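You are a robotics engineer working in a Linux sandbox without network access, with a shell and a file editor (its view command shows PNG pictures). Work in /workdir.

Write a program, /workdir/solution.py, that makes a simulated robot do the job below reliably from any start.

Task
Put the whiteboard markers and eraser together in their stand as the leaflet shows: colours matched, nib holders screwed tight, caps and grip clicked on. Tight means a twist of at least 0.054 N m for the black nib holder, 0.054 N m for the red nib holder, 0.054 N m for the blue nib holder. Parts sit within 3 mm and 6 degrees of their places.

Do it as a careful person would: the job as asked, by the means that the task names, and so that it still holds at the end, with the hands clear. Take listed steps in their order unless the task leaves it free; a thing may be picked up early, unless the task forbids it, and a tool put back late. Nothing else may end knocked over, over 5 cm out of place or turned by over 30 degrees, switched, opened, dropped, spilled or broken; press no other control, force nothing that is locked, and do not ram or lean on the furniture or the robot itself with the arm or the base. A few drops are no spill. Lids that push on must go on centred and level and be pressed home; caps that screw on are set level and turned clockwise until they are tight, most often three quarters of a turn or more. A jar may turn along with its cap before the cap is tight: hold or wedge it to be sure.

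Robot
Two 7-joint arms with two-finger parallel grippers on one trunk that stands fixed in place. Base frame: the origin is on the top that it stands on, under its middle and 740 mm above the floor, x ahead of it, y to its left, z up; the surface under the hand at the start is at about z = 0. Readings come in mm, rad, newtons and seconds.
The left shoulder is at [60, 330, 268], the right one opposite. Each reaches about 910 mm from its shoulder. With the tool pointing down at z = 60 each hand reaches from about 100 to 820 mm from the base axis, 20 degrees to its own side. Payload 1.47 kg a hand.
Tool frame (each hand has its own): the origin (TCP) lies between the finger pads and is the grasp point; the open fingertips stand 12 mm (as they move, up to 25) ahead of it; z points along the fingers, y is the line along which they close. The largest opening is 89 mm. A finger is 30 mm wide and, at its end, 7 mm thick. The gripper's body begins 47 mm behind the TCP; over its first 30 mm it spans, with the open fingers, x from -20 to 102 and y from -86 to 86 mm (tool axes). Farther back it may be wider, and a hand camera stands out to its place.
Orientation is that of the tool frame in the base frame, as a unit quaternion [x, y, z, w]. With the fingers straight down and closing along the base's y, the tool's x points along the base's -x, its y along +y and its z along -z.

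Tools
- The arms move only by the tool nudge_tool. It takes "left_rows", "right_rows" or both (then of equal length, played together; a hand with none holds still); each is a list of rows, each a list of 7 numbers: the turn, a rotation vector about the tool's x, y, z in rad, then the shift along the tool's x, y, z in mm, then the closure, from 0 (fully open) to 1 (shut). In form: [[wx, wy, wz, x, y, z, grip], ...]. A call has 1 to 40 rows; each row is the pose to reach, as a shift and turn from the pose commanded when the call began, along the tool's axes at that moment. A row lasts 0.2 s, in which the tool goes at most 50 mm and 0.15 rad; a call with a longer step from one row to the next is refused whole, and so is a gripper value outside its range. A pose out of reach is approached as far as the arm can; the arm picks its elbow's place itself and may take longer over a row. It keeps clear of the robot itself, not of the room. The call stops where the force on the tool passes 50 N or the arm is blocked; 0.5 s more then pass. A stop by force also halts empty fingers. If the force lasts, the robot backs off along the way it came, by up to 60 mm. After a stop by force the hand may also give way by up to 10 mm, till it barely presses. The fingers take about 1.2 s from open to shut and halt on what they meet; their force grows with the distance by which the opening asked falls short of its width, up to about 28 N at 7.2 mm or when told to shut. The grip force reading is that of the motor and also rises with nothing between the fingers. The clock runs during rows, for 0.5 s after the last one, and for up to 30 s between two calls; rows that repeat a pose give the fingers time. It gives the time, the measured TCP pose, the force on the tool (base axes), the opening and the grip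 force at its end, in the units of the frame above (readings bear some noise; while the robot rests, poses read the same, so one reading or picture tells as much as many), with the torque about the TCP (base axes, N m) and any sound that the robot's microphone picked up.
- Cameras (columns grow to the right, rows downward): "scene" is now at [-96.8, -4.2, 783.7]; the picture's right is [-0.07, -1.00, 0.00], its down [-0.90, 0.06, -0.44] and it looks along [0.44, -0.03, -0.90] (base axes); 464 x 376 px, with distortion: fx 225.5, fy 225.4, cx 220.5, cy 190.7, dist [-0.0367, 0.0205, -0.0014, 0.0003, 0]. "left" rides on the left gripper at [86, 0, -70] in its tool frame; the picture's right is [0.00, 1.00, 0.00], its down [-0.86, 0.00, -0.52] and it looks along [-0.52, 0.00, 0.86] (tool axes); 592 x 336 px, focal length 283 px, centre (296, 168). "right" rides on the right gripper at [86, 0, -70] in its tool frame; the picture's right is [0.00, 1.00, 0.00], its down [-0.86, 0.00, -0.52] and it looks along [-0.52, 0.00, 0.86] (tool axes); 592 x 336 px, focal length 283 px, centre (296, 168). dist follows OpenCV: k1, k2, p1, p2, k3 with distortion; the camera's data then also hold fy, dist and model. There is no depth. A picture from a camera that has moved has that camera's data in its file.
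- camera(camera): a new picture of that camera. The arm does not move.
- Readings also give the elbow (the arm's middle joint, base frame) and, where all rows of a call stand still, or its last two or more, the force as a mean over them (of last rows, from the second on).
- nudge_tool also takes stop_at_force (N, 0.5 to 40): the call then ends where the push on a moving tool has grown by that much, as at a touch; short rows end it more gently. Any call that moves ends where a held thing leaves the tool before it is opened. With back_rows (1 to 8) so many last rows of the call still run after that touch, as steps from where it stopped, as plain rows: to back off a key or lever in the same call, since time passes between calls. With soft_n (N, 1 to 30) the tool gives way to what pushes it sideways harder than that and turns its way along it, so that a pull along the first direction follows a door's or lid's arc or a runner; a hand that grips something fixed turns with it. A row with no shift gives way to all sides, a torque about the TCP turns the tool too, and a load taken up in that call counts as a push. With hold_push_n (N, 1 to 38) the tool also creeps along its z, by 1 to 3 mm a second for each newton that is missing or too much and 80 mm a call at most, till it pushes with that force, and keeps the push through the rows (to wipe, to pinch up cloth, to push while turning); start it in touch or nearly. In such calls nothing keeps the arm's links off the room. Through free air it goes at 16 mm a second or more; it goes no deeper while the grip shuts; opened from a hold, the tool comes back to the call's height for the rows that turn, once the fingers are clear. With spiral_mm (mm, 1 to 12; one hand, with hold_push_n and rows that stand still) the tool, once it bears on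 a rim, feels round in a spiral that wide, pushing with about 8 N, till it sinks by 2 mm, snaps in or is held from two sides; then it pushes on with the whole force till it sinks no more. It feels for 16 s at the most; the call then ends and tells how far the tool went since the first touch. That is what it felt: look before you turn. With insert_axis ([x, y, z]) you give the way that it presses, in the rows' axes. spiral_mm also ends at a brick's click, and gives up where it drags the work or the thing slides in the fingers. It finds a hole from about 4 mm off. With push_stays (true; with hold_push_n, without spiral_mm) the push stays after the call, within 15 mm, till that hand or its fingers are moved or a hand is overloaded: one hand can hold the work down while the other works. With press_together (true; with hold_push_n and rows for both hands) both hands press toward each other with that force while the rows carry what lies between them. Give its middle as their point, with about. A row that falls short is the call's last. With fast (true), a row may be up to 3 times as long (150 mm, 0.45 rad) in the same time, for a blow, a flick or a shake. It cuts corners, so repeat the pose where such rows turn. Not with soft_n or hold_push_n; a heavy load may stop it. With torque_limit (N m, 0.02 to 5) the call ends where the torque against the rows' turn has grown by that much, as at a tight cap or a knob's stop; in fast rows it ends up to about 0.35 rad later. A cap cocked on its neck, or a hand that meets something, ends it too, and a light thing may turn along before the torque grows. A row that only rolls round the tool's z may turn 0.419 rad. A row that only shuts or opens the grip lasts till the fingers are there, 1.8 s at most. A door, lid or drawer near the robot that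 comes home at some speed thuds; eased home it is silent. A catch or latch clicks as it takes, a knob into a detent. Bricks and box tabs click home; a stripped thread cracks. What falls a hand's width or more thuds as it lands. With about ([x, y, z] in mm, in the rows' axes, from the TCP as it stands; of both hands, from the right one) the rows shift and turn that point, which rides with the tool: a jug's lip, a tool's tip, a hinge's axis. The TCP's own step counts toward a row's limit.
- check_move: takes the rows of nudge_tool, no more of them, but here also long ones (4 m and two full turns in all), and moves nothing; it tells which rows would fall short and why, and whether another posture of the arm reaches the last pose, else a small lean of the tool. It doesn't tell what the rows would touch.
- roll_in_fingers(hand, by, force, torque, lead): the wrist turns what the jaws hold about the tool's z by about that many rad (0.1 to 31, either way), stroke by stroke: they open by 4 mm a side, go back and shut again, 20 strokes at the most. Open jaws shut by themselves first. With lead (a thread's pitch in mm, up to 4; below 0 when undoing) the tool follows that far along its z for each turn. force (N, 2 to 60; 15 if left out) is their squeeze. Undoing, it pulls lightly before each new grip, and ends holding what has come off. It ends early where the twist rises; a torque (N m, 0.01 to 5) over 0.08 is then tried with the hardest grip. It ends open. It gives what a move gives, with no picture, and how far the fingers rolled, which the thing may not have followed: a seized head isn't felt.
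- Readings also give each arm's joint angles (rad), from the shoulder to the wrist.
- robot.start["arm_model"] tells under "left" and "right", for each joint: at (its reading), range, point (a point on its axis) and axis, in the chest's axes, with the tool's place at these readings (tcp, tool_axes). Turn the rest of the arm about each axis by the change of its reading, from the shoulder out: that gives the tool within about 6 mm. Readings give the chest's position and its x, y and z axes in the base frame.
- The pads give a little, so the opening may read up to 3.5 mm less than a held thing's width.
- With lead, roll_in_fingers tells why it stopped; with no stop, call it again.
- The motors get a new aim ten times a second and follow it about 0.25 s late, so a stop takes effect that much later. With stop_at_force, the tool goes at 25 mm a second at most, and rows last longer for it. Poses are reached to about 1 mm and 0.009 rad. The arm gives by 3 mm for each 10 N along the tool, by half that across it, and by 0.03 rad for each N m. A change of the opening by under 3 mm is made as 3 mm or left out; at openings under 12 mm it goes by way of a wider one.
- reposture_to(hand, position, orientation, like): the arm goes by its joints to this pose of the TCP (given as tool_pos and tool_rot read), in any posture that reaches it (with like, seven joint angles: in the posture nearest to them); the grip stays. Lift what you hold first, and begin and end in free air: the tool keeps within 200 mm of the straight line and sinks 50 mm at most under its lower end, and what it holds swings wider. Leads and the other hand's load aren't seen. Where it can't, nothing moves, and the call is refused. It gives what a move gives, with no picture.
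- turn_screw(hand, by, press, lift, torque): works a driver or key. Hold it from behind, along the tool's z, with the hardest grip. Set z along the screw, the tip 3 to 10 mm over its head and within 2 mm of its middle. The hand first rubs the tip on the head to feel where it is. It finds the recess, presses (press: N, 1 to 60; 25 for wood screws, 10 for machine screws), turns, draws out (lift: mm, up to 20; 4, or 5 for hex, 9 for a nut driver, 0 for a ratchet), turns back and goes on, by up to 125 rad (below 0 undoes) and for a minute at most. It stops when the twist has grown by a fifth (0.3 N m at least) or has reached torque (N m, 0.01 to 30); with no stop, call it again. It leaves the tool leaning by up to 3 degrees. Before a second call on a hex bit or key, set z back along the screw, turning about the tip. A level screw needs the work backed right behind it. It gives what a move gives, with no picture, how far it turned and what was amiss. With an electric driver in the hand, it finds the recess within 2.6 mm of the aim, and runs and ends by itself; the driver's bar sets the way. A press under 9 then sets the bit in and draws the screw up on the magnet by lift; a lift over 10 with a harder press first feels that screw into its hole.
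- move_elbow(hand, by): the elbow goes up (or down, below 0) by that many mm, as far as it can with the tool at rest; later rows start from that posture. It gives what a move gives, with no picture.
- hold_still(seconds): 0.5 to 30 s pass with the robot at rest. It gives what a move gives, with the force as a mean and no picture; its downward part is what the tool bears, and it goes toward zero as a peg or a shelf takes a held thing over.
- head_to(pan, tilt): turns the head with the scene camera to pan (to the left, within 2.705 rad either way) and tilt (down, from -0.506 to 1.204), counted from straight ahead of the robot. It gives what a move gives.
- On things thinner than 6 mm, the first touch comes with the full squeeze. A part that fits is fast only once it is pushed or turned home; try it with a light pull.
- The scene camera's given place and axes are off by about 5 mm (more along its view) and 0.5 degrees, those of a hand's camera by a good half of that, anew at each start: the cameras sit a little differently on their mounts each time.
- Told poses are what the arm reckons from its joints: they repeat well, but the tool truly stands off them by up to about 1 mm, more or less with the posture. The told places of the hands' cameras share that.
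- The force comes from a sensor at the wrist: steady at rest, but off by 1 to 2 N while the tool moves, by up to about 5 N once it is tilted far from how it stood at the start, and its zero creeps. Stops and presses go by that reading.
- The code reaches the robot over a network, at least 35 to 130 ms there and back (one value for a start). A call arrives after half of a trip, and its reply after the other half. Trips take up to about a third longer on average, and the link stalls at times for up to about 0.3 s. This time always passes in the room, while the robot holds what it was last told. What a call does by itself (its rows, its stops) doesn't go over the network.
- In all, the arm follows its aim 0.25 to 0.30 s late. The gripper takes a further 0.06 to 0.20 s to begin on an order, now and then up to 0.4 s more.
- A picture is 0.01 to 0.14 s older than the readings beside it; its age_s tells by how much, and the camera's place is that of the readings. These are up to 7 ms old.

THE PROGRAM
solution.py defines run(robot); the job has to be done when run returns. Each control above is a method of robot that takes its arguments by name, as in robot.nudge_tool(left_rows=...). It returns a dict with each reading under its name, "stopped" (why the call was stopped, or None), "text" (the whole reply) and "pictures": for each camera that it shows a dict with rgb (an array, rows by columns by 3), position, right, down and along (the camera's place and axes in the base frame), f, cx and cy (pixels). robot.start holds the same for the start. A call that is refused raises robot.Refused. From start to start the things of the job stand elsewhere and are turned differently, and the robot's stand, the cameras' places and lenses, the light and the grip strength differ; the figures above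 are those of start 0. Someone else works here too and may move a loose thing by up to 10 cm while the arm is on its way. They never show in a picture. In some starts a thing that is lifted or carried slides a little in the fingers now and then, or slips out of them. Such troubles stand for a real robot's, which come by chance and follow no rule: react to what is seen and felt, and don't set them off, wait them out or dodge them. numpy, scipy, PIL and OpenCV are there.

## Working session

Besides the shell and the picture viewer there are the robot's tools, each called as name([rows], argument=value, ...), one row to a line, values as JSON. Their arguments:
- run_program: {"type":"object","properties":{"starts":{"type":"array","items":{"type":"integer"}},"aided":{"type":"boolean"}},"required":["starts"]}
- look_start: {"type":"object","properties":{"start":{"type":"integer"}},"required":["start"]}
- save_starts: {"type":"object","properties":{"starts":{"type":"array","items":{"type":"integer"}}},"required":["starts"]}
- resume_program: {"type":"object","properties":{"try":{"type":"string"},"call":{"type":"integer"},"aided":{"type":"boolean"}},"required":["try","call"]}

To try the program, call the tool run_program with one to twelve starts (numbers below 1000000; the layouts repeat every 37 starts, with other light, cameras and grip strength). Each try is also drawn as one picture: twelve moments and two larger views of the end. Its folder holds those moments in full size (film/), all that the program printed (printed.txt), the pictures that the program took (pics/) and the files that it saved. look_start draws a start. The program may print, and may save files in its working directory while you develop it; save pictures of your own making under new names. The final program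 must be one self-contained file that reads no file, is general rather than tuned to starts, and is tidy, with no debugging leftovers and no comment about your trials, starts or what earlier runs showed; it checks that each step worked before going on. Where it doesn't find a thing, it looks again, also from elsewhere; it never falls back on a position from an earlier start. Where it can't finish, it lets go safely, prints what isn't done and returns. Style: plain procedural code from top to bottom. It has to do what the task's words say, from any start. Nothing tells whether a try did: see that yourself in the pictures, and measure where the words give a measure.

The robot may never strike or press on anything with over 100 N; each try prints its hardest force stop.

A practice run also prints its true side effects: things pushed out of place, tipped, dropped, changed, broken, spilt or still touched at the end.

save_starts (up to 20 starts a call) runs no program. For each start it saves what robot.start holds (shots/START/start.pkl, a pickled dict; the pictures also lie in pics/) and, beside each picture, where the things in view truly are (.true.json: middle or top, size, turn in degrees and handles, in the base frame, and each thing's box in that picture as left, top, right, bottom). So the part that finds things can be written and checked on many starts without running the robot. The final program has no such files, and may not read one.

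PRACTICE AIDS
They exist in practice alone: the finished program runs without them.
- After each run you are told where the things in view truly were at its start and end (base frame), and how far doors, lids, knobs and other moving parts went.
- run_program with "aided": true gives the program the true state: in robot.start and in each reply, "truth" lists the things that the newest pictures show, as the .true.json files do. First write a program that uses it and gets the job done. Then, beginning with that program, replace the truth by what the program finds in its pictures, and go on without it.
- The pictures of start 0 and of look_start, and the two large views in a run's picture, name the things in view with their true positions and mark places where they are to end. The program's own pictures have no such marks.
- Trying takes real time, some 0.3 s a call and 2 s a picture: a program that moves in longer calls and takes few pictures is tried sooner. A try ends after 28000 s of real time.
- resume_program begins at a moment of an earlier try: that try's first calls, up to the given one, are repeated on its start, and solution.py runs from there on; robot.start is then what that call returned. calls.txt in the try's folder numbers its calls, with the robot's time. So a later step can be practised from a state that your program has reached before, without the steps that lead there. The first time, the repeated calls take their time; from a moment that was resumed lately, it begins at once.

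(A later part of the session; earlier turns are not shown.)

```bash
cd /workdir; cat src/50_planning.py; cat dev/t_plan.py; cat dev/env.py | head -80
```

```text
# --------------------------------------------------------------------------------------- planning
# A plan is (cost, hand, chain of postures, tool poses): the arm travels to the first pose and goes
# on to the others in straight lines.

def easiest(hands, choices, width, skip=(), caution=1.0):
    """The best plan for any of the hands through any of the lists of poses, or None."""
    balls, solids, plans = hand_balls(width), obstacles(skip), []
    for poses in choices:
        if all(hand_room(pose, balls, solids) > 0 for pose in poses[::-1]):
            found = [(reach(hand, poses, balls, solids, caution), hand) for hand in hands]
            plans += [(way[0], hand, way[1], poses) for way, hand in found if way]
    return min(plans, key=lambda plan: plan[0], default=None)


def plan_view(point, away, slants, headings=ALL_ROUND[::2], hands=HANDS, skip=()):
    """The best plan to see a point from that far off, along a line that nothing crosses."""
    blockers = np.vstack([obstacles(skip, cautious=False), MAST, FEET, *COLUMN.values()])
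    choices = []
    for slant, heading in itertools.product(slants, headings):
        line = point - np.linspace(25, away, 30)[:, None] * pointing_down(point, heading, slant)[:3, 2]
        if gaps(line, blockers).min() > 12:
            choices.append([pointing_down(line[-1], heading, slant - CAMERA_TILT) @ inverse(frame(CAMERA))])
    return easiest([hand for hand in hands if hand not in held], choices, FULLY_OPEN)


def finger_corners(tool, name):
    return carry(tool, box((-15, 15), [0], [fingertips(thickness_of(name))]))


def lowered(tool, name, height):
    """The tool pose, moved up or down till the lowest corner of its fingers is at the height."""
    return shift(z=height - finger_corners(tool, name)[:, 2].min()) @ tool


def pinching(name, point, heading, lean, height):
    """A tool pose whose fingers reach down to the height and bear on the part around the point."""
    offset = shift(-np.clip(20 * lean, -15, 15), 0, -fingertips(thickness_of(name)))
    return lowered(pointing_down(point, heading, lean) @ offset, name, height)


def span_of(name, tool):
    """The opening that lets the fingers of a tool pose pass a part."""
    return 2 * abs(carry(inverse(tool), np.vstack(body_of(name)))[:, 1]).max() + FINGER_GAP


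def block_grasps_of(name, foot):
    """The ways to take a block with the fingers ending so far above its bottom.

    One that isn't flat and right way up is taken aslant near an end: a quarter turn of the hand then
    sets it on end, or from there lays it flat.
    """
    pose = things[name]
    leans, spots = (0, -0.2, 0.2, -0.4, 0.4, -0.65, 0.65), (0, -18, 18, -34, 34)
    if not is_upright(pose):
        leans, spots = (-0.8, -0.65, -0.95, 0, 0.3), (18, 34)
    if abs(pose[2, 0]) < 0.9:
        pose = shift(z=level_of(name)) @ standing(middle_of(name), heading_of(pose[:3, 0]))
    ways = [(3 * abs(lean - leans[0]) + max(lean, 0) + abs(along) / 40,
             [pose @ spin(turn) @ pinching(name, (along, 0, 0), 0, lean, foot) for turn in (0, np.pi)])
            for lean in leans for along in spots]
    return sorted(ways, key=lambda way: way[0])


def grasps_of(name):
    """The ways to take a part, as it rests now, for seating: (penalty, tool poses that hold it alike)."""
    kind, pose = kind_of(name), things[name]
    if kind in BLOCK:
        return block_grasps_of(name, FINGER_FOOT[kind]) if is_upright(pose) and level_of(name) < 5 else []
    if is_upright(pose):
        height, depth = UPRIGHT_GRASP[kind]
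        forms = [(lean, 0, depth) for lean in (0, -0.3, 0.3, -0.6, -0.85, 0.6, 0.85)]
        forms += [(lean, 7 * np.sign(lean), 6) for lean in (-0.6, -0.85, 0.6, 0.85)]  # by the fingers' corner
        return [(1.5 * abs(lean) + max(lean, 0) + abs(aside) / 7,
                 [pointing_down(carry(pose, (0, 0, height)), heading, lean) @ shift(aside, 0, depth - fingertips(thickness_of(name)))
                  for heading in ALL_ROUND]) for lean, aside, depth in forms]
    ways, along = [], np.array([*pose[:2, 2], 0])
    for penalty, turn, lean in LYING_GRASPS:
        tool = pinching(name, pose[:3, 3], heading_of(along) + turn, lean, level_of(name) + TABLE_GAP)
        excess = carry(inverse(pose), finger_corners(tool, name))[:, 2].min() - FINGER_FOOT[kind]
        ways.append((penalty, [shift(*(-excess * along / (along @ along))) @ tool]))
    return ways


def plain_grasps_of(name):
    """The ways to take a part just to move it."""
    kind, pose = kind_of(name), things[name]
    if kind in BLOCK:
        return block_grasps_of(name, TABLE_GAP + 1)
    if is_upright(pose):
        return grasps_of(name)
    forms = [(0, skew) for skew in (0, -0.25, 0.25, -0.5, 0.5, -0.8, 0.8, -1.1, 1.1, -1.3, 1.3)]
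    forms += [(along, 0) for along in (-26, 26) if name in slots]
    ways = [(abs(lean) + 3 * abs(skew) + abs(along) / 100,
             [pinching(name, waist_of(name) + along * pose[:3, 2], heading_of(pose[:3, 2]) + turn + skew,
                       lean, level_of(name) + TABLE_GAP) for turn in (0, np.pi)])
            for lean in (0, -0.3, 0.3, -0.6, 0.6, 0.72, -0.9, -1.15) for along, skew in forms]
    return sorted([way for way in ways if span_of(name, way[1][0]) < FULLY_OPEN - 4], key=lambda way: way[0])


def seating(name, tool):
    """From the tool pose that has a held part in its seat: the poses to come by, to wait at and to let go."""
    kind = kind_of(name)
    let_go = shift(z=RESTS_HIGH.get(kind, 0)) @ tool
    if kind == "cartridge":
        let_go = lowered(tool, name, ENTRANCE[kind] + 3)
    return [shift(z=ENTRANCE[kind] + above - SEAT[kind]) @ tool for above in (55, WAITS_ABOVE)] + [let_go]


def plan_seating(hand, name, grasp):
    turns = (0, np.pi) if kind_of(name) in BLOCK else ALL_ROUND
    choices = [seating(name, seat_of(name) @ spin(turn) @ inverse(grasp)) for turn in turns]
    return easiest([hand], choices, thickness_of(name) + FINGER_GAP, [name])


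def plan_pick(name, to_seat=True, seatings=None, caution=1.0):
    """The best plan to take a part, if need be so that the same hand can seat it; or None."""
    best, seatings = None, {} if seatings is None else seatings
    for way, (penalty, tools) in enumerate(grasps_of(name) if to_seat else plain_grasps_of(name)):
        approaches = [[[shift(z=HOVER) @ tool, tool] for tool in tools]]
        if name not in racked:
            approaches.append([[tool @ shift(z=-HOVER), tool] for tool in tools])
        for hand, choices in itertools.product(HANDS, approaches):
            limit = (best[0] if best else np.inf) - penalty - 0.3 * (choices is not approaches[0])
            pick = limit > 0.6 and easiest([hand], choices, span_of(name, tools[0]), [name], caution)
            if not pick or pick[0] + 0.3 > limit:
                continue
            if to_seat and (hand, way) not in seatings:
                seatings[hand, way] = plan_seating(hand, name, inverse(pick[3][1]) @ things[name])
            place = seatings[hand, way] if to_seat else pick
            if place and pick[0] + place[0] < limit:
                best = (penalty + pick[0] + place[0], *pick[1:])
                CHOICE[0] = (round(penalty, 2), round(pick[0], 2), round(place[0], 2))  # dbg
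    return best


def plan_move(name):
    """The best plan to take a part just to move it, with less room to spare if need be; or None."""
    return next(filter(None, (plan_pick(name, to_seat=False, caution=caution) for caution in CAUTIONS)), None)


def ways_out(name):
    """Strokes of a fingertip that would free a part, the best first: (start, move), behind the part or else on its top."""
    body, middle, ways = np.vstack(body_of(name)), waist_of(name), []
    around = np.vstack([row for other in things if other != name for row in solids_of(other)] + [MAST, FEET])
    axis = heading_of(things[name][:3, 0 if name in BLOCK or is_upright(things[name]) else 2])
    travels = np.array([0, 15, 30, 45, 60, 90, 130])
    for turn in ALL_ROUND[::3]:
        ahead, aside = rotation_z(axis + turn)[:, :2].T
        spare = np.array([gaps(body + far * ahead, around).min() for far in travels])
        safe = over_table(middle + travels[:, None] * ahead, 70) | (ahead @ (MIDDLE - middle) > 0)
        passable = np.cumprod((spare > spare[0] - 1.5) & safe)
        gains = (spare - spare[0]) * passable - np.maximum(travels - 60, 0) / 4
        gain, far = gains.max(), travels[gains.argmax()]
        if gain > 6:
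            behind = middle + (((body - middle) @ ahead).min() - 20) * ahead + (body[:, 2].min() + 3 - middle[2]) * UP
            ways += [(gain + 100, behind + offset * aside, (far + 20) * ahead) for offset in (0, -6, 6)]
            if name in BLOCK or not is_upright(things[name]):
                top = middle + ((body[:, 2].max() - middle[2] if name in BLOCK else thickness_of(name) / 2) - 4) * UP
                ways += [(gain / rank, top + offset * ahead, (far if name in BLOCK else 45) * ahead)
                         for rank, offset in ((2, -8), (3, -3), (5, 3), (8, 8))]
    return [way[1:] for way in sorted(ways, key=lambda way: -way[0])]


def plan_rake(name):
    """The best plan to get a part out of a nook with shut fingers, by pushing it or by rolling it under them."""
    for (start, move), caution in itertools.product(ways_out(name), CAUTIONS[::2]):
        tools = [lowered(pointing_down(start, heading, lean) @ shift(-15 * np.sign(lean), 0, -fingertips(0)), name, start[2])
                 for heading in ALL_ROUND[::2] + chance.random() for lean in (0, -0.35, 0.35, -0.7, 0.7, -1)]
        if start[2] < middle_of(name)[2]:
            tools = [tool for tool in tools if hand_room(tool, hand_balls(0), np.array(solids_of(name))) > 0]
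        choices = [[shift(z=20) @ tool @ shift(z=-35), tool, shift(*move) @ tool] for tool in tools]
        plan = easiest(HANDS, choices, 0, [name], caution)
        if plan:
            return plan
    return None


def table_cells(step):
    """Points on the table within reach, and how far each is from the things and the robot's feet."""
    xs = np.arange(-1000, 1301, step)
    cells = np.stack(np.meshgrid(xs, xs - 150, [10.0], indexing="ij"), -1).reshape(-1, 3)
    in_reach = np.min([np.linalg.norm((cells - SHOULDER[hand])[:, :2], axis=1) for hand in HANDS], 0) < 850
    cells = cells[in_reach & over_table(cells)]
    solids = np.vstack([row for name in things for row in solids_of(name)] + [MAST, FEET])
    return cells, gaps(cells, solids).min(1)


def laid_pose(hand, point, heading):
    """How a held part can be set down: a round one as it was taken, a block as near to right way up as may be."""
    name, grasp = held[hand]
    if name not in BLOCK:
        return standing(point, heading) if name in taken_upright else lying(name, point, heading)
    return min(ways_to_rest(name, point, heading), key=lambda pose: max((pose @ inverse(grasp))[2, 2], -0.5))


def plan_laying(hand):
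    """The best plan to set a held part down on a free spot from which it can be seated, or None."""
    name, grasp = held[hand]
    cells, spare = table_cells(60)
    for _, _, _, poses in shunned:
        spare = np.minimum(spare, np.linalg.norm((cells - poses[-1][:3, 3])[:, :2], axis=1))
    cells = cells[(spare > 70) & over_table(cells, 120)]
    cells = cells[np.argsort(np.linalg.norm(cells - MIDDLE, axis=1))]
    best, seatings = None, {}
    for count, cell in enumerate(cells[:60:2]):
        for heading in ALL_ROUND[::3] + chance.random():
            pose = laid_pose(hand, cell, heading)
            tool = shift(z=0.5) @ pose @ inverse(grasp)
            plan = easiest([hand], [[shift(z=HOVER) @ tool, tool]], thickness_of(name) + FINGER_GAP)
            if plan and (not best or plan[0] + 1 < best[0]):
                things[name] = pose
                later = "stand" in things and plan_pick(name, name not in BLOCK or is_upright(pose), seatings)
                del things[name]
                cost = plan[0] + (later[0] if later else 8)
                best = (cost, *plan[1:]) if not best or cost < best[0] else best
        if best and best[0] < 1.6 + 0.25 * count:
            break
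    return best


def plan_strokes(name):
    """The best plan to twist a nib holder: above it, then on it from a stroke's start to its end."""
    point = carry(seat_of(name), (0, 0, COLLAR + fingertips(STEM)))
    for caution, stroke in [*itertools.product(CAUTIONS, (4.1, 2.9, 2.1, 1.3)), (CAUTIONS[-1], 0.9), (CAUTIONS[-1], 0.6)]:
        choices = [[pointing_down(point + 50 * UP, heading)]
                   + [pointing_down(point, heading - turn) for turn in np.linspace(0, stroke, int(stroke / 0.45) + 2)]
                   + [pointing_down(point + 50 * UP, heading - stroke)] for heading in ALL_ROUND]
        plan = easiest(HANDS, choices, STEM + FINGER_GAP, [name], caution)
        if plan:
            return plan
    return None


def plan_press(name):
    """The best plan to press on the middle of a part with shut fingers."""
    top = seated_top_of(name)
    for caution, leans in itertools.product(CAUTIONS, ([0], [-0.3, 0.3])):
        tools = [pointing_down(top, heading, lean) @ shift(-15 * np.sign(lean), 0, -fingertips(0))
                 for heading in ALL_ROUND for lean in leans]
        plan = easiest(HANDS, [[shift(z=45) @ tool, tool] for tool in tools], 0, [name, RESTS_ON[name]], caution)
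        if plan:
            return plan
    return None


exec(open('/workdir/dev/env.py').read())
R=pickle.load(open('/workdir/dev/rooms.pkl','rb'))
ORDER=[c+' '+k for k in PROFILE for c in COLOURS]+['pad','grip']
def setup(s):
    st=start(s);things.update(load_truth(layout(s).values()));things.setdefault('leaflet',R[s][0]);room.update(R[s][1])
    if 'rack' not in things:
        b=things['black barrel'];things['rack']=shift(z=-5)@b@shift(0,28)
    racked[:]=ORDER[:6]
    for h in HANDS: now[h+'_joint angles']=rest_postures(h)[0];opening[h]=88
if __name__=='__main__':
  for s in eval(sys.argv[1]):
    setup(s);out=[];t=time.time()
    for n in ORDER:
        if n not in things: things[n]=seat_of(n);continue
        p=plan_pick(n)
        if p:
            if p[0]>3: out.append('%s:%s%.1f/%.1f'%(n,p[1][0],CHOICE[0][0],CHOICE[0][1]+CHOICE[0][2]))
        else:
            p=plan_pick(n,False);c=CHOICE[0]
            if p:
                held[p[1]]=n,inverse(p[3][1])@things.pop(n);t1=time.time();q=plan_laying(p[1]);held.clear()
                out.append('*%s(move %s %.1f %.1f -> %s %.0fs)'%(n,p[1][0],c[0],c[1],q and round(q[0],1),time.time()-t1))
            else: out.append('**%s(NOPICK)'%n)
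        things[n]=seat_of(n)
        if kind_of(n)=='nib holder':
            p=plan_strokes(n)
            if not p or len(p[3])<9: out.append('[NOSCREW %s]'%bool(p))
        if kind_of(n) in('cap','grip'):
            p=plan_press(n)
            if not p or p[3][0][2,2]>-.99: out.append('[NOPRESS %s]'%bool(p))
    print(s,' '.join(out),'%.0fs'%(time.time()-t),flush=True)
import glob,sys
sys.path.insert(0,'/workdir/dev')
_src=''.join(open(f).read() for f in ['/workdir/src/10_geometry.py','/workdir/src/05_debug.py']+sorted(glob.glob('/workdir/src/[2-9]*.py'))+['/workdir/dev/truthlib.py'])
exec(compile(_src.replace('open("log.txt", "w")','sys.stdout'),'all','exec'))
open('/tmp/all.py','w').write(_src)
from layouts import layout
def reset():
    for d in(now,opening,held,things,room,slots,mounting,balance,tints,last_seen,trust): d.clear()
    done.clear();racked.clear();calibration.update(left=.5,right=.5)
def start(s):
    reset();st=pickle.load(open(f'/workdir/shots/{s}/start.pkl','rb'));now.update(st);return st
def show(view,items=(),scale=2,mask=True,crop=None,flip=None):
    im=np.clip(255*(view['rgb'][:,:,::-1]/2.4)**.75,0,255).astype(np.uint8)
    if mask: im[view['seen']<.5]//=2
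    im=cv2.resize(im,None,fx=scale,fy=scale,interpolation=cv2.INTER_CUBIC)
    for shape,pose,col in items:
        for c,pieces in shape:
            p,n=outline(view,pieces,pose,1.5);p=carry(pose,p);p=p[carry(view['to_camera'],p)[:,2]>10]
            for u in ((project(view,p)+.5)*scale-.5).round().astype(int):
                if 0<=u[0]<im.shape[1] and 0<=u[1]<im.shape[0]: im[u[1],u[0]]=col
    if crop is not None:
        u=((project(view,np.array(crop[0],float))+.5)*scale).astype(int);r=crop[1]
        im=cv2.copyMakeBorder(im,2*r,2*r,2*r,2*r,0);u=np.clip(u+2*r,r,np.array(im.shape[1::-1])-r);im=im[u[1]-r:u[1]+r,u[0]-r:u[0]+r]
    return np.ascontiguousarray(im[::-1,::-1]) if view['camera']!='scene' else im
def sheet(ims,cols,out='/workdir/view/a.png',labels=None):
    h=max(i.shape[0] for i in ims);w=max(i.shape[1] for i in ims);S=np.zeros((h*((len(ims)+cols-1)//cols),w*cols,3),np.uint8)
    for k,i in enumerate(ims):
        S[k//cols*h:k//cols*h+i.shape[0],k%cols*w:k%cols*w+i.shape[1]]=i
        if labels: cv2.putText(S,str(labels[k]),(k%cols*w+3,k//cols*h+13),0,.45,(0,255,255),1)
    cv2.imwrite(out,S)
def loadv(f,state=True):
    d=pickle.load(open(f,'rb'));now.update(d['now']);d['picture']['rgb']=cv2.imdecode(d['picture']['rgb'],1)
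    if state:
        for k in('things','held','room','slots','mounting'): globals()[k].clear();globals()[k].update(d[k])
        done[:]=d['done'];racked[:]=d['racked']
    return prepare(d['camera'],d['picture']),d
def yaw(p): return heading_of(p[:3,0])
def rack_of(T):
    a,b=T['blue barrel'][:3,3],T['red barrel'][:3,3]; c=T['blue cartridge'][:3,3]; k=T['black barrel'][:3,3]
    p=(c+k)/2;p[2]=0; return frame(p)@spin(heading_of(b-a))
def default_slots():
    slots.update({c+' '+k:(x,RACK_ROWS[k]) for k,cs in(('barrel',('blue','black','red')),('cartridge',('red','blue','black'))) for c,x in zip(cs,RACK_COLUMNS)})
def files(run): return sorted(glob.glob(f'/workdir/runs/{run}/v*.pkl'))
def loadx(f):
    v,d=loadv(f); seated[:]=d.get('seated',d['done']); T=load_truth(d['truth'] or [])
    return v,d,T
def load_state(f):
    """state from truth, for pictures of oracle runs"""
    v,d,T=loadx(f); s=int(f.split('start')[1].split('/')[0]); L=load_truth(layout(s).values()); default_slots()
    if 'stand' in T: things['stand']=T['stand']
    things.setdefault('stand',L['stand']); things['rack']=rack_of(L); H=[h[0] for h in held.values()]
    for n in T:
        if n not in seated+racked+H and n!='leaflet' and (kind_of(n) in PROFILE and T[n][2,3]>7 and is_upright(T[n]) or n in('pad','grip') and T[n][2,3]>20): seated.append(n); things[n]=T[n]
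    for n in racked: things[n]=L[n]
    TRUTH[0]=d['truth']
    if '/01' in f or '/02' in f and int(f.split('runs/')[1][:3])<25:
        h=v['camera']
        if h in mounting: mounting[h]=mounting[h]@shift(z=-2.1); v=prepare(h,d['picture'])
    return v,d,T,L
```

```bash
cd /workdir; cat src/10_geometry.py src/20_clearance.py
```

```text
"""Puts the whiteboard markers and the eraser together in their stand.

Lengths are in mm, angles in rad, forces in N. A pose is a 4 x 4 matrix in the base frame. The pose
of a part has its origin in the middle of the end that goes down, and its z toward the other end.
"""
import itertools
import re

import cv2
import numpy as np
from scipy.optimize import linear_sum_assignment
from scipy.spatial.transform import Rotation

# ---------------------------------------------------------------------------------------- the set

COLOURS = ("black", "red", "blue")
PARTS = [colour + " " + kind for kind in ("barrel", "cartridge", "nib holder", "cap") for colour in COLOURS] + ["pad", "grip"]
RESTS_ON = dict(zip(PARTS, ["stand"] * 3 + PARTS[:9] + ["stand", "pad"]))
# Round parts, as stacked pieces of (height, radius) rings.
PROFILE = {
    "barrel": [[(0, 10.5), (79, 10.5)], [(79, 8.5), (86, 8.5)]],
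    "cartridge": [[(0, 6.0), (88, 6.0)]],
    "nib holder": [[(0, 10.5), (18, 10.5)], [(18, 7.0), (29, 7.0), (37, 3.0)], [(37, 2.6), (44, 1.2)]],
    "cap": [[(0, 10.5), (34.5, 10.5), (36, 9.0)]],
}
BAND, WHITE_END = (43, 66), [(83, 6), (86, 6), (88, 4.5)]  # a barrel's label, a cartridge's upper end
IN_MOUTH = [(83, 4), (84, 4)]  # that part of a cartridge which hides its barrel's bore
BLOCK = {"stand": (300, 76, 36), "rack": (160, 96, 30), "pad": (100, 44, 14), "grip": (100, 44, 20)}
SOCKETS = {"black": (-120, 8), "red": (-62, 8), "blue": (-4, 8)}
LABEL_ROW, LABEL_SIZE, SOCKET_RADIUS = -24, (30, 14), 11.1
TRAY = (88, 0)
JOINT, BOSS = (35, 12), 4  # half the size of the pad's boss and of the grip's recess; the boss's height
SEAT = {"barrel": 8, "cartridge": 12, "nib holder": 88, "cap": 105, "pad": 31, "grip": 45}
ENTRANCE = {"barrel": 36, "cartridge": 94, "nib holder": 100, "cap": 132, "pad": 36, "grip": 49}
RESTS_HIGH = {"nib holder": 5, "cap": 1.4, "grip": 1.5}  # above its seat, till it is screwed or pressed
SEATED_WITHIN = {"barrel": 14, "cartridge": 4, "nib holder": 4, "cap": 8, "pad": 2.6, "grip": 1.4}
PITCH, RUN_DOWN, TIGHT = 1.6, 20, 0.054  # a nib holder's thread, the turn that runs it down, the twist in N m
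COLLAR, STEM = 18, 14  # of a nib holder: the collar's height, the stem's thickness
RACK_ROWS = {"barrel": -28, "cartridge": 28}
RACK_COLUMNS, RACK_FLOOR = (-55, 0, 55), 5
NIB_DROOP = np.radians(15)
LEAFLET_WIDTH, LEAFLET_FOOT, LEAFLET_TOP = 420, 193, (153, 265)
LEAFLET_MARGIN = 16  # blank along its lower edge
TINT = {"black": (0, 0, 0), "red": (1, -1, 0), "blue": (-1, 0, 1)}
BORE_SHADE = {"black": 0.335, "red": 0.6, "blue": 0.6}  # an end of a cap whose middle is darker against its rim is open
WOOD = np.array([1.30, 1.0, 0.64])

# -------------------------------------------------------------------------------------- the robot

HANDS = ("left", "right")
OTHER = {"left": "right", "right": "left"}
SIDE = {"left": 1, "right": -1}
SHOULDER = {"left": np.array([60.0, 330, 268]), "right": np.array([60.0, -330, 268])}
JOINT_SIGNS = {"left": np.array([-1.0, 1, -1, 1, -1, 1, -1]), "right": np.ones(7)}
LOWEST = np.array([-3.054, -2.024, -3.054, -0.052, -3.054, -1.658, -3.054])
HIGHEST = np.array([3.054, 2.059, 3.054, 3.159, 3.054, 3.106, 3.054])
OFFSETS = np.array([[0, 0, 0], [0, 0, 0], [0, 0, 293], [52.5, 0, 0], [-77.5, 0, 342.5], [0, 0, 0],
                    [-76, 0, 97], [0, 0, 149.8]])
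FLANGE = np.diag([-1.0, -1, 1])
# Balls that cover the right arm: link, x, y, z, radius. The left arm is its mirror image.
ARM_BALLS = np.array([
    [0, 0, 0, -225, 52], [0, 0, 0, -180, 49], [0, 0, 0, -135, 49], [0, 0, -8, -90, 48],
    [0, 0, -18, -45, 45], [0, 0, -10, 0, 48], [1, 0, 70, 0, 50], [1, 0, 80, 60, 42],
    [1, 0, 70, 125, 50], [1, 0, 10, 130, 50], [1, 0, 0, 180, 46], [2, 0, 0, -70, 46],
    [2, 22, 14, -38, 45], [2, 52, 20, 0, 47], [3, 0, -60, 0, 48], [3, -38, -72, 36, 42],
    [3, -77, -66, 76, 46], [3, -77, -5, 85, 47], [3, -77, 0, 150, 43], [4, 0, 0, -150, 42],
    [4, 0, -22, -110, 40], [4, 0, -50, -72, 32], [4, 0, -58, -36, 32], [4, 0, -48, 0, 40],
    [5, 0, 0, 0, 41], [5, -40, 0, 0, 41], [5, -76, 0, 0, 44], [5, -76, 0, 45, 44],
    [5, -76, 0, 82, 46]], float)
# Balls that cover the gripper's body and camera, in the tool frame: x, y, z, radius.
PALM_BALLS = np.array([[0, -22, -72, 31], [0, 22, -72, 31], [0, -15, -112, 38], [0, 15, -112, 38],
                       [-38, 0, -92, 23], [-38, 0, -110, 23], [58, 0, -98, 14], [93, 0, -82, 20]], float)
FULLY_OPEN = 88.7
LINK_MARGIN, MAST_MARGIN, BODY_MARGIN = 15, 12, 26  # kept to the things, to the mast and to the arms
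CAUTIONS = (1.0, 0.73, 0.45)  # the shares of these margins that are tried in turn where room is short
AT_REST = 50  # an arm that near a resting posture is left as it is
UP = np.array([0.0, 0, 1])
CAMERA, CAMERA_TILT = (86, 0, -70), 0.66  # a hand camera's place, and its best line of sight from the tool's z
NEAR, FAR = 330, 540  # how far off a camera places a part well, and how far off it still finds it
WELL_CALIBRATED = 0.8
MIDDLE = np.array([330.0, 0, 0])  # of the space in which both arms work

# ------------------------------------------------------------------------------ how things are held

ALL_ROUND = np.arange(24) * np.pi / 12
# Spots at which a part is tried on a rim, from the middle outward, and at which a thread is made to catch.
RIM_TAPS = np.array([(0.72 * k ** 0.5 * np.cos(2.4 * k), 0.72 * k ** 0.5 * np.sin(2.4 * k)) for k in range(24)])
THREAD_TAPS = np.array([(0, 0)] + [(radius * np.cos(angle), radius * np.sin(angle))
                                   for radius, stride in ((1.7, 5), (3.3, 3)) for angle in ALL_ROUND[::stride]])
TAP_SPREAD = {"cartridge": 1.25, "nib holder": 2.4, "cap": 2.4, "pad": 1, "grip": 1}
# So far off its seat, across and along the line of the fingers, a part surely lands on the rim.
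ON_RIM = {"nib holder": (10, 0), "pad": (0, 5), "grip": (0, 5)}
HOVER, WAITS_ABOVE, FINGER_GAP, TABLE_GAP = 70, 18, 14, 1.8
# How far from a part's lower end the fingers begin, if it is taken lying.
FINGER_FOOT = {"barrel": 48, "cartridge": 60, "nib holder": -2, "cap": 2.5, "pad": 6.5, "grip": 5}
# For a part that is taken standing: the height of the grasp on it, and its depth in the fingers.
UPRIGHT_GRASP = {"barrel": (62, 24), "cartridge": (81, 8), "nib holder": (9, 7), "cap": (26, 10)}
# For a round part that lies: penalty, the camera's heading from the part's upper end, lean. The
# fingers lean toward the lower end, so that they still point down when the part has been stood up.
LYING_GRASPS = ((0.0, np.pi, 0.62), (0.2, np.pi, 0.45), (0.6, np.pi, 0.25), (0.8, 0, -0.9), (1.0, np.pi, 0),
                (1.2, 0, -0.65), (2.0, 0, -0.35))

# ------------------------------------------------------------------------- what the program knows

now = {}      # the latest readings
opening = {}  # hand -> the opening that was last asked of it
held = {}     # hand -> (name of the part, its pose in the tool frame)
girth = {}    # hand -> the opening at which it gripped that part
things = {}   # name -> pose
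room = {}     # table (outline) and wall (solid)
trust = {}    # name -> how good the sighting of a loose part was, from 0 to 1
last_seen = {}  # name -> where a thing that is missing was last
glimpsed = {}  # stand or rack -> where a picture seemed to show it
let_go_at = {}  # part -> where its middle was when it last left the fingers
seated = []   # the parts that have been put in their seats
done = []     # the parts that are fast in their seats
oriented = {}  # cap or block -> how clearly its lower end was told from the upper one
sounds = []   # what was heard since the last part was taken
shunned = []  # the plans that the arms could not carry out
slots = {}    # part -> its place in the rack
racked = []   # the parts that still stand in the rack
tints = {}    # slot of the rack -> the sum of the colours that were seen in it
taken_upright = set()  # the parts that stood on end when they were last taken
mounting = {}  # camera -> correction of its told pose
calibration = dict.fromkeys(HANDS, 0.5)  # hand -> the share of the fingers' outline that bore this correction out
balance = {}  # camera -> colour gains
chance = np.random.default_rng(0)


def kind_of(name):
    return name.split(" ", 1)[1] if name.startswith(COLOURS) else name


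def colour_of(name):
    return {"pad": "plain", "grip": "green"}.get(name, name.split(" ")[0])


def length_of(name):
    kind = kind_of(name)
    return PROFILE[kind][-1][-1][0] if kind in PROFILE else BLOCK[kind][2]


def thickness_of(name):
    kind = kind_of(name)
    return 2 * PROFILE[kind][0][0][1] if kind in PROFILE else BLOCK[kind][1]


# --------------------------------------------------------------------------------------- geometry

def rotation_z(angle):
    c, s, o = np.cos(angle), np.sin(angle), np.zeros(np.shape(angle))
    return np.stack([c, -s, o, s, c, o, o, o, o + 1], -1).reshape(np.shape(angle) + (3, 3))


def rotation_y(angle):
    c, s, o = np.cos(angle), np.sin(angle), np.zeros(np.shape(angle))
    return np.stack([c, o, s, o, o + 1, o, -s, o, c], -1).reshape(np.shape(angle) + (3, 3))


def frame(position=(0, 0, 0), rotation=np.eye(3)):
    pose = np.eye(4)
    pose[:3, :3], pose[:3, 3] = rotation, position
    return pose


def shift(x=0.0, y=0.0, z=0.0):
    return frame((x, y, z))


def spin(angle):
    return frame(rotation=rotation_z(angle))


def tip_over(angle):
    return frame(rotation=rotation_y(angle))


def inverse(pose):
    return np.linalg.inv(pose)


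def carry(pose, points):
    return np.asarray(points, float) @ pose[:3, :3].T + pose[:3, 3]


def turn_between(a, b):
    """The rotation vector from pose a to pose b, in a's axes."""
    return Rotation.from_matrix(a[:3, :3].T @ b[:3, :3]).as_rotvec()


def distance(a, b):
    return np.linalg.norm(a[:3, 3] - b[:3, 3])


def heading_of(vector):
    return np.arctan2(vector[1], vector[0])


def pointing_down(point, heading, lean=0.0):
    """A tool pose whose camera faces the heading; the fingers lean that way by lean."""
    return frame(point, rotation_z(heading) @ rotation_y(-lean) @ np.diag([-1.0, 1, -1]))


def is_upright(pose):
    return pose[2, 2] > 0.9


def middle_of(name, pose=None):
    return carry(things[name] if pose is None else pose, (0, 0, length_of(name) / 2))


def waist_of(name):
    """The middle of a part's thickest piece."""
    return middle_of(name) if name in BLOCK else carry(things[name], (0, 0, PROFILE[kind_of(name)][0][1][0] / 2))


def lying(name, point, heading):
    """The pose of a part at rest on the table, its middle over the point."""
    kind = kind_of(name)
    if kind in BLOCK:
        return standing(point, heading)
    droop, height = (NIB_DROOP, 9.1) if kind == "nib holder" else (0.0, thickness_of(name) / 2)
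    return (shift(point[0], point[1], height) @ spin(heading) @ tip_over(np.pi / 2 + droop)
            @ shift(z=-length_of(name) / 2))


def standing(point, heading=0.0):
    return shift(point[0], point[1]) @ spin(heading)


def ways_to_rest(name, point, heading):
    """The poses in which a block may rest, its middle over the point: flat, on either end or side, upside down."""
    length, width, height = BLOCK[name]
    turns = [(np.eye(4), height)] + [(tip_over(angle), length) for angle in (np.pi / 2, -np.pi / 2)]
    turns += [(spin(angle) @ tip_over(np.pi / 2) @ spin(-angle), width) for angle in (np.pi / 2, -np.pi / 2)]
    turns += [(tip_over(np.pi), height)]
    return [standing(point, heading) @ shift(z=size / 2) @ turn @ shift(z=-height / 2) for turn, size in turns]


def level_of(name):
    """The height of what a part lies on."""
    if name in BLOCK:
        return middle_of(name)[2] - abs(things[name][2, :3]) @ BLOCK[name] / 2
    return middle_of(name)[2] - middle_of(name, lying(name, (0, 0), 0))[2]


def seat_of(name):
    """The pose in which a part has to end."""
    kind = kind_of(name)
    return things["stand"] @ shift(*(SOCKETS[colour_of(name)] if kind in PROFILE else TRAY), SEAT[kind])


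def seated_top_of(name):
    return carry(seat_of(name), (0, 0, length_of(name)))


def waiting_pose_of(name):
    """The pose of a part that is seated, but not yet screwed or pressed."""
    return shift(z=RESTS_HIGH.get(kind_of(name), 0)) @ seat_of(name)


def slot_of(name):
    return things["rack"] @ shift(*slots[name], RACK_FLOOR)


def in_hands():
    return [name for name, _ in held.values()]


# ------------------------------------------------------------------------------------- kinematics

def forward(hand, joints):
    """Origins and axes of the seven links and the tool, for one posture or many."""
    q = np.asarray(joints, float) * JOINT_SIGNS[hand]
    axes = np.broadcast_to(np.eye(3), q.shape[:-1] + (3, 3))
    origin, origins, frames = SHOULDER[hand], [], []
    for i in range(7):
        origin = origin + axes @ OFFSETS[i]
        axes = axes @ (rotation_y if i % 2 else rotation_z)(q[..., i])
        origins.append(origin)
        frames.append(axes)
    origins.append(origin + axes @ OFFSETS[7])
    frames.append(axes @ FLANGE)
    return np.stack(origins, -2), np.stack(frames, -3)


def tool_at(hand, joints):
    origins, frames = forward(hand, joints)
    return frame(origins[7], frames[7])


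def wrap(angle, lowest=-np.pi):
    return (angle - lowest) % (2 * np.pi) + lowest


def postures(hand, pose, reserve=0.12):
    """The postures that reach a pose, in closed form for each angle of the last joint."""
    q7 = np.radians(np.arange(-174, 175, 2.0))
    wrist_axes = pose[:3, :3] @ FLANGE @ rotation_z(-q7)
    wrist = carry(pose, -OFFSETS[7]) - wrist_axes @ OFFSETS[6] - SHOULDER[hand]
    upper_arm, forearm = OFFSETS[2] + OFFSETS[3], OFFSETS[4]
    a, b = np.linalg.norm(upper_arm), np.linalg.norm(forearm)
    bend = ((wrist ** 2).sum(1) - a * a - b * b) / (2 * a * b)
    q4 = np.arccos(np.clip(bend, -1, 1)) + np.arcsin(upper_arm[0] / a) - np.arcsin(forearm[0] / b)
    from_elbow = rotation_y(-q4) @ upper_arm + forearm
    from_wrist = np.einsum("nji,nj->ni", wrist_axes, wrist)
    swing = from_elbow[:, 2] / np.hypot(from_wrist[:, 0], from_wrist[:, 2])
    possible = (bend > -1) & (bend < 0.96) & (abs(swing) < 1)
    found = []
    for wrist_flip in (1, -1):
        q6 = np.arctan2(-from_wrist[:, 0], from_wrist[:, 2]) + wrist_flip * np.arccos(np.clip(swing, -1, 1))
        q6 = wrap(q6, -2.4)
        rolled = np.einsum("nij,nj->ni", rotation_y(q6), from_wrist)
        q5 = wrap(heading_of(from_elbow.T) - heading_of(rolled.T))
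        axes = wrist_axes @ rotation_y(-q6) @ rotation_z(-q5) @ rotation_y(-q4)
        for flip in (1, -1):
            q1 = np.arctan2(flip * axes[:, 1, 2], flip * axes[:, 0, 2])
            q2 = flip * np.arccos(np.clip(axes[:, 2, 2], -1, 1))
            q3 = np.arctan2(flip * axes[:, 2, 1], -flip * axes[:, 2, 0])
            found.append(np.stack([q1, q2, q3, q4, q5, q6, q7], -1)[possible])
    found = np.vstack(found) * JOINT_SIGNS[hand]
    return found[((found > LOWEST + reserve) & (found < HIGHEST - reserve)).all(1)]


def strain(hand, many):
    """How awkward postures are: near the joints' ends, twisted, stretched, folded, or with a low elbow."""
    used = (2 * many - LOWEST - HIGHEST) / (HIGHEST - LOWEST)
    elbow_height = forward(hand, many)[0][:, 3, 2]
    return ((used ** 6).sum(1) + 0.15 * (used[:, [0, 2, 4]] ** 2).sum(1) + ((565 - elbow_height) / 220) ** 2
            + np.clip(0.5 - many[:, 5], 0, 1) + 2 * np.clip(1.15 - many[:, 3], 0, 1) + 6 * np.clip(many[:, 3] - 2.7, 0, 1))


# -------------------------------------------------------------------------------------- clearance
# A solid is a box with rounded edges, packed as one row: middle, axes, half sizes, radius.

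def solid(pose, half, radius=0.0):
    return np.concatenate([pose[:3, 3], pose[:3, :3].ravel(), half, [radius]])


def rod(start, end, radius):
    start, end = np.array(start, float), np.array(end, float)
    along = end - start
    axes = rotation_z(heading_of(along)) @ rotation_y(np.arctan2(np.hypot(*along[:2]), along[2]))
    return solid(frame((start + end) / 2, axes), (0, 0, np.linalg.norm(along) / 2), radius)


def gaps(points, solids):
    """Signed distances, points by solids."""
    axes = solids[:, 3:12].reshape(-1, 3, 3)
    local = points @ np.hstack(axes) - np.einsum("mi,mij->mj", solids[:, :3], axes).ravel()
    over = abs(local).reshape(len(points), -1, 3) - solids[:, 12:15]
    deepest = np.maximum(np.maximum(over[..., 0], over[..., 1]), over[..., 2])
    outside = np.maximum(over, 0)
    return np.sqrt(np.einsum("nmi,nmi->nm", outside, outside)) + np.minimum(deepest, 0) - solids[:, 15]


POLE = np.array([(-3.0, 0, 120), (-175, 0, 780)])
MAST = np.array([rod(*POLE, 20), solid(shift(-2, 0, 22), (16, 16, 0), 27),
                 rod((-2, 0, 40), (-2, 0, 85), 36), solid(shift(-12, 0, 110), (78, 16, 6), 8),
                 solid(shift(-145, 0, 790), (30, 30, 10), 50)])
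FEET = np.array([part for x, y, _ in SHOULDER.values()
                 for part in (solid(shift(x, y, -30), (12, 12, 0), 56), rod((x, y, 25), (x - 85, y, 25), 24))])
# The robot keeps its hands out of these zones round an arm's base: middle and half length in x, radius, lower and upper end.
GUARDED = np.array([(-6, 24, 66, 31, 88), (0, 7, 62, 88, 300)])
COLUMN = {hand: rod(shoulder - 225 * UP, shoulder, 52)[None] for hand, shoulder in SHOULDER.items()}


def solids_of(name):
    kind, pose = kind_of(name), things[name]
    if kind == "leaflet":
        depth, height = LEAFLET_TOP
        board = pose @ shift(depth / 2, 0, height / 2) @ tip_over(np.arctan2(depth, height))
        return [solid(board, (3, LEAFLET_WIDTH / 2, np.hypot(depth, height) / 2), 8),
                solid(pose @ shift(0.75 * LEAFLET_FOOT, 0, 60), (LEAFLET_FOOT / 4, LEAFLET_WIDTH / 2, 60), 8)]
    if kind in BLOCK:
        half, doubt = np.array(BLOCK[kind]) / 2, 2.5 * (kind == "rack")
        return [solid(pose @ shift(z=half[2] - doubt), half, 1.5 + doubt)]
    radius = thickness_of(name) / 2
    return [solid(pose @ shift(z=length_of(name) / 2), (0, 0, length_of(name) / 2 - radius / 2), radius + 1.5)]


def obstacles(skip=(), cautious=True):
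    """The solids of all that is known; while a tall thing is missing, it may be anywhere on the table."""
    rows = [row for name in things if name not in skip for row in solids_of(name)]
    unknown = cautious and bool(missing_holders())
    return np.array(rows + [solid(shift(z=150 * unknown - 500), (5000, 5000, 500))] + room.get("walls", []))


def fingertips(width):
    """How far the fingertips stand ahead of the TCP."""
    return np.interp(width, (0, 21, 45, 62, FULLY_OPEN), (24.7, 25.3, 23.6, 20.9, 12.5))


def hand_balls(width, load=None):
    """Balls over the gripper and its load, in the tool frame: x, y, z, radius, room to keep."""
    tips, half = fingertips(width), width / 2
    finger = [(x, half + 3.5, tips - 3.5, 3.5, 0) for x in (-11.5, -4, 4, 11.5)]
    finger += [(x, half + 4, tips - 11, 4, 0) for x in (-11, 0, 11)]
    finger += [(x, half + 6, tips - back, 6.5, 1) for x in (-9, 9) for back in (22, 33, 44)]
    root = np.array([0, half + 13, tips - 54, 13, 3])
    knuckle = np.array([0, 43 + 0.37 * width, -37 - 0.35 * width, 13, 3])
    finger = np.array(finger + [root, (root + knuckle) / 2, knuckle])
    balls = [np.c_[PALM_BALLS, np.full(len(PALM_BALLS), 5)], finger, finger * (1, -1, 1, 1, 1)]
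    if load:
        name, grasp = load
        if kind_of(name) in BLOCK:
            radius, spots = 10, [(x, y, 10) for x in (-41, -14, 14, 41) for y in (-13, 13)]
        else:
            radius = thickness_of(name) / 2
            spots = [(0, 0, z) for z in np.linspace(radius, length_of(name) - radius, 6)]
        balls.append(np.c_[carry(grasp, spots), np.tile((radius, 0), (len(spots), 1))])
    return np.vstack(balls)


def hand_room(pose, balls, solids):
    """The least gap between the gripper alone and the solids, the mast and the arms' bases."""
    points = carry(pose, balls[:, :3])
    gap = gaps(points, np.vstack([solids, MAST, FEET])) - (balls[:, 3] + balls[:, 4])[:, None]
    (x, y, z), (middle, half, radius, low, high) = points.T[..., None], GUARDED.T
    across = np.hypot(np.maximum(abs(x - SHOULDER["left"][0] - middle) - half, 0), abs(y) - SHOULDER["left"][1]) - radius
    return min(gap.min(), (np.maximum(across, np.maximum(low - z, z - high)) - balls[:, 3:4]).min())


def arm_balls(hand, many, balls):
    """The centres (postures by balls by 3), radii and links of the balls over an arm and its hand."""
    origins, frames = forward(hand, many)
    links = np.r_[ARM_BALLS[:, 0], np.full(len(balls), 7)].astype(int)
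    local = np.vstack([ARM_BALLS[:, 1:4] * (1, -SIDE[hand], 1), balls[:, :3]])
    centres = origins[:, links] + np.einsum("nbij,bj->nbi", frames[:, links], local)
    return centres, np.r_[ARM_BALLS[:, 4], balls[:, 3]], links


def arm_solids(hand, joints=None):
    balls = np.vstack([PALM_BALLS, [(0, y, z, 36) for y in (-42, 42) for z in (-50, -8)]])
    posture = joints_of(hand) if joints is None else joints
    centres, radii, _ = arm_balls(hand, posture[None], balls)
    return np.array([solid(frame(centre), (0, 0, 0), radius) for centre, radius in zip(centres[0], radii)])


def least_gap(centres, radii, solids):
    """For each posture, the least gap between its balls and the solids."""
    middle = centres.mean(0)
    reach = np.linalg.norm(centres - middle, axis=2).max(0) + radii + 50
    close = gaps(middle, solids) < reach[:, None]
    if not close.any():
        return np.full(len(centres), 50.0)
    chosen = close.any(1)
    gap = gaps(centres[:, chosen].reshape(-1, 3), solids[close.any(0)]).min(1)
    return np.minimum((gap.reshape(len(centres), -1) - radii[chosen]).min(1), 50)


def clearances(hand, many, balls, solids, other_arm, caution=1.0):
    """For each posture, the room that is left beyond the margins: to the things, the mast, the other arm and itself."""
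    centres, radii, links = arm_balls(hand, many, balls)
    margins = np.r_[np.where(ARM_BALLS[:, 0] > 1, caution * LINK_MARGIN, 0), balls[:, 4]]
    moving = links > 0
    to_room = least_gap(centres[:, moving], (radii + margins)[moving], solids)
    to_mast = least_gap(centres[:, moving], radii[moving], np.vstack([MAST, FEET])) - caution * MAST_MARGIN
    coarse, radii = (links < 7) | (radii > 12), radii + 6 * (radii < 15)
    to_other = least_gap(centres[:, moving], radii[moving], other_arm)
    first, second = np.nonzero((links[:, None] - links[None] >= 3) & (coarse | (np.arange(len(links)) % 3 == 0))[:, None])
    between = np.linalg.norm(centres[:, first] - centres[:, second], axis=2) - radii[first] - radii[second]
    near_wrist = (links[first] == 7) & (links[second] == 4)
    to_self = (between + 18 * near_wrist).min(1)
    return np.c_[to_room, to_mast, np.c_[to_other, to_self] - caution * BODY_MARGIN]
```

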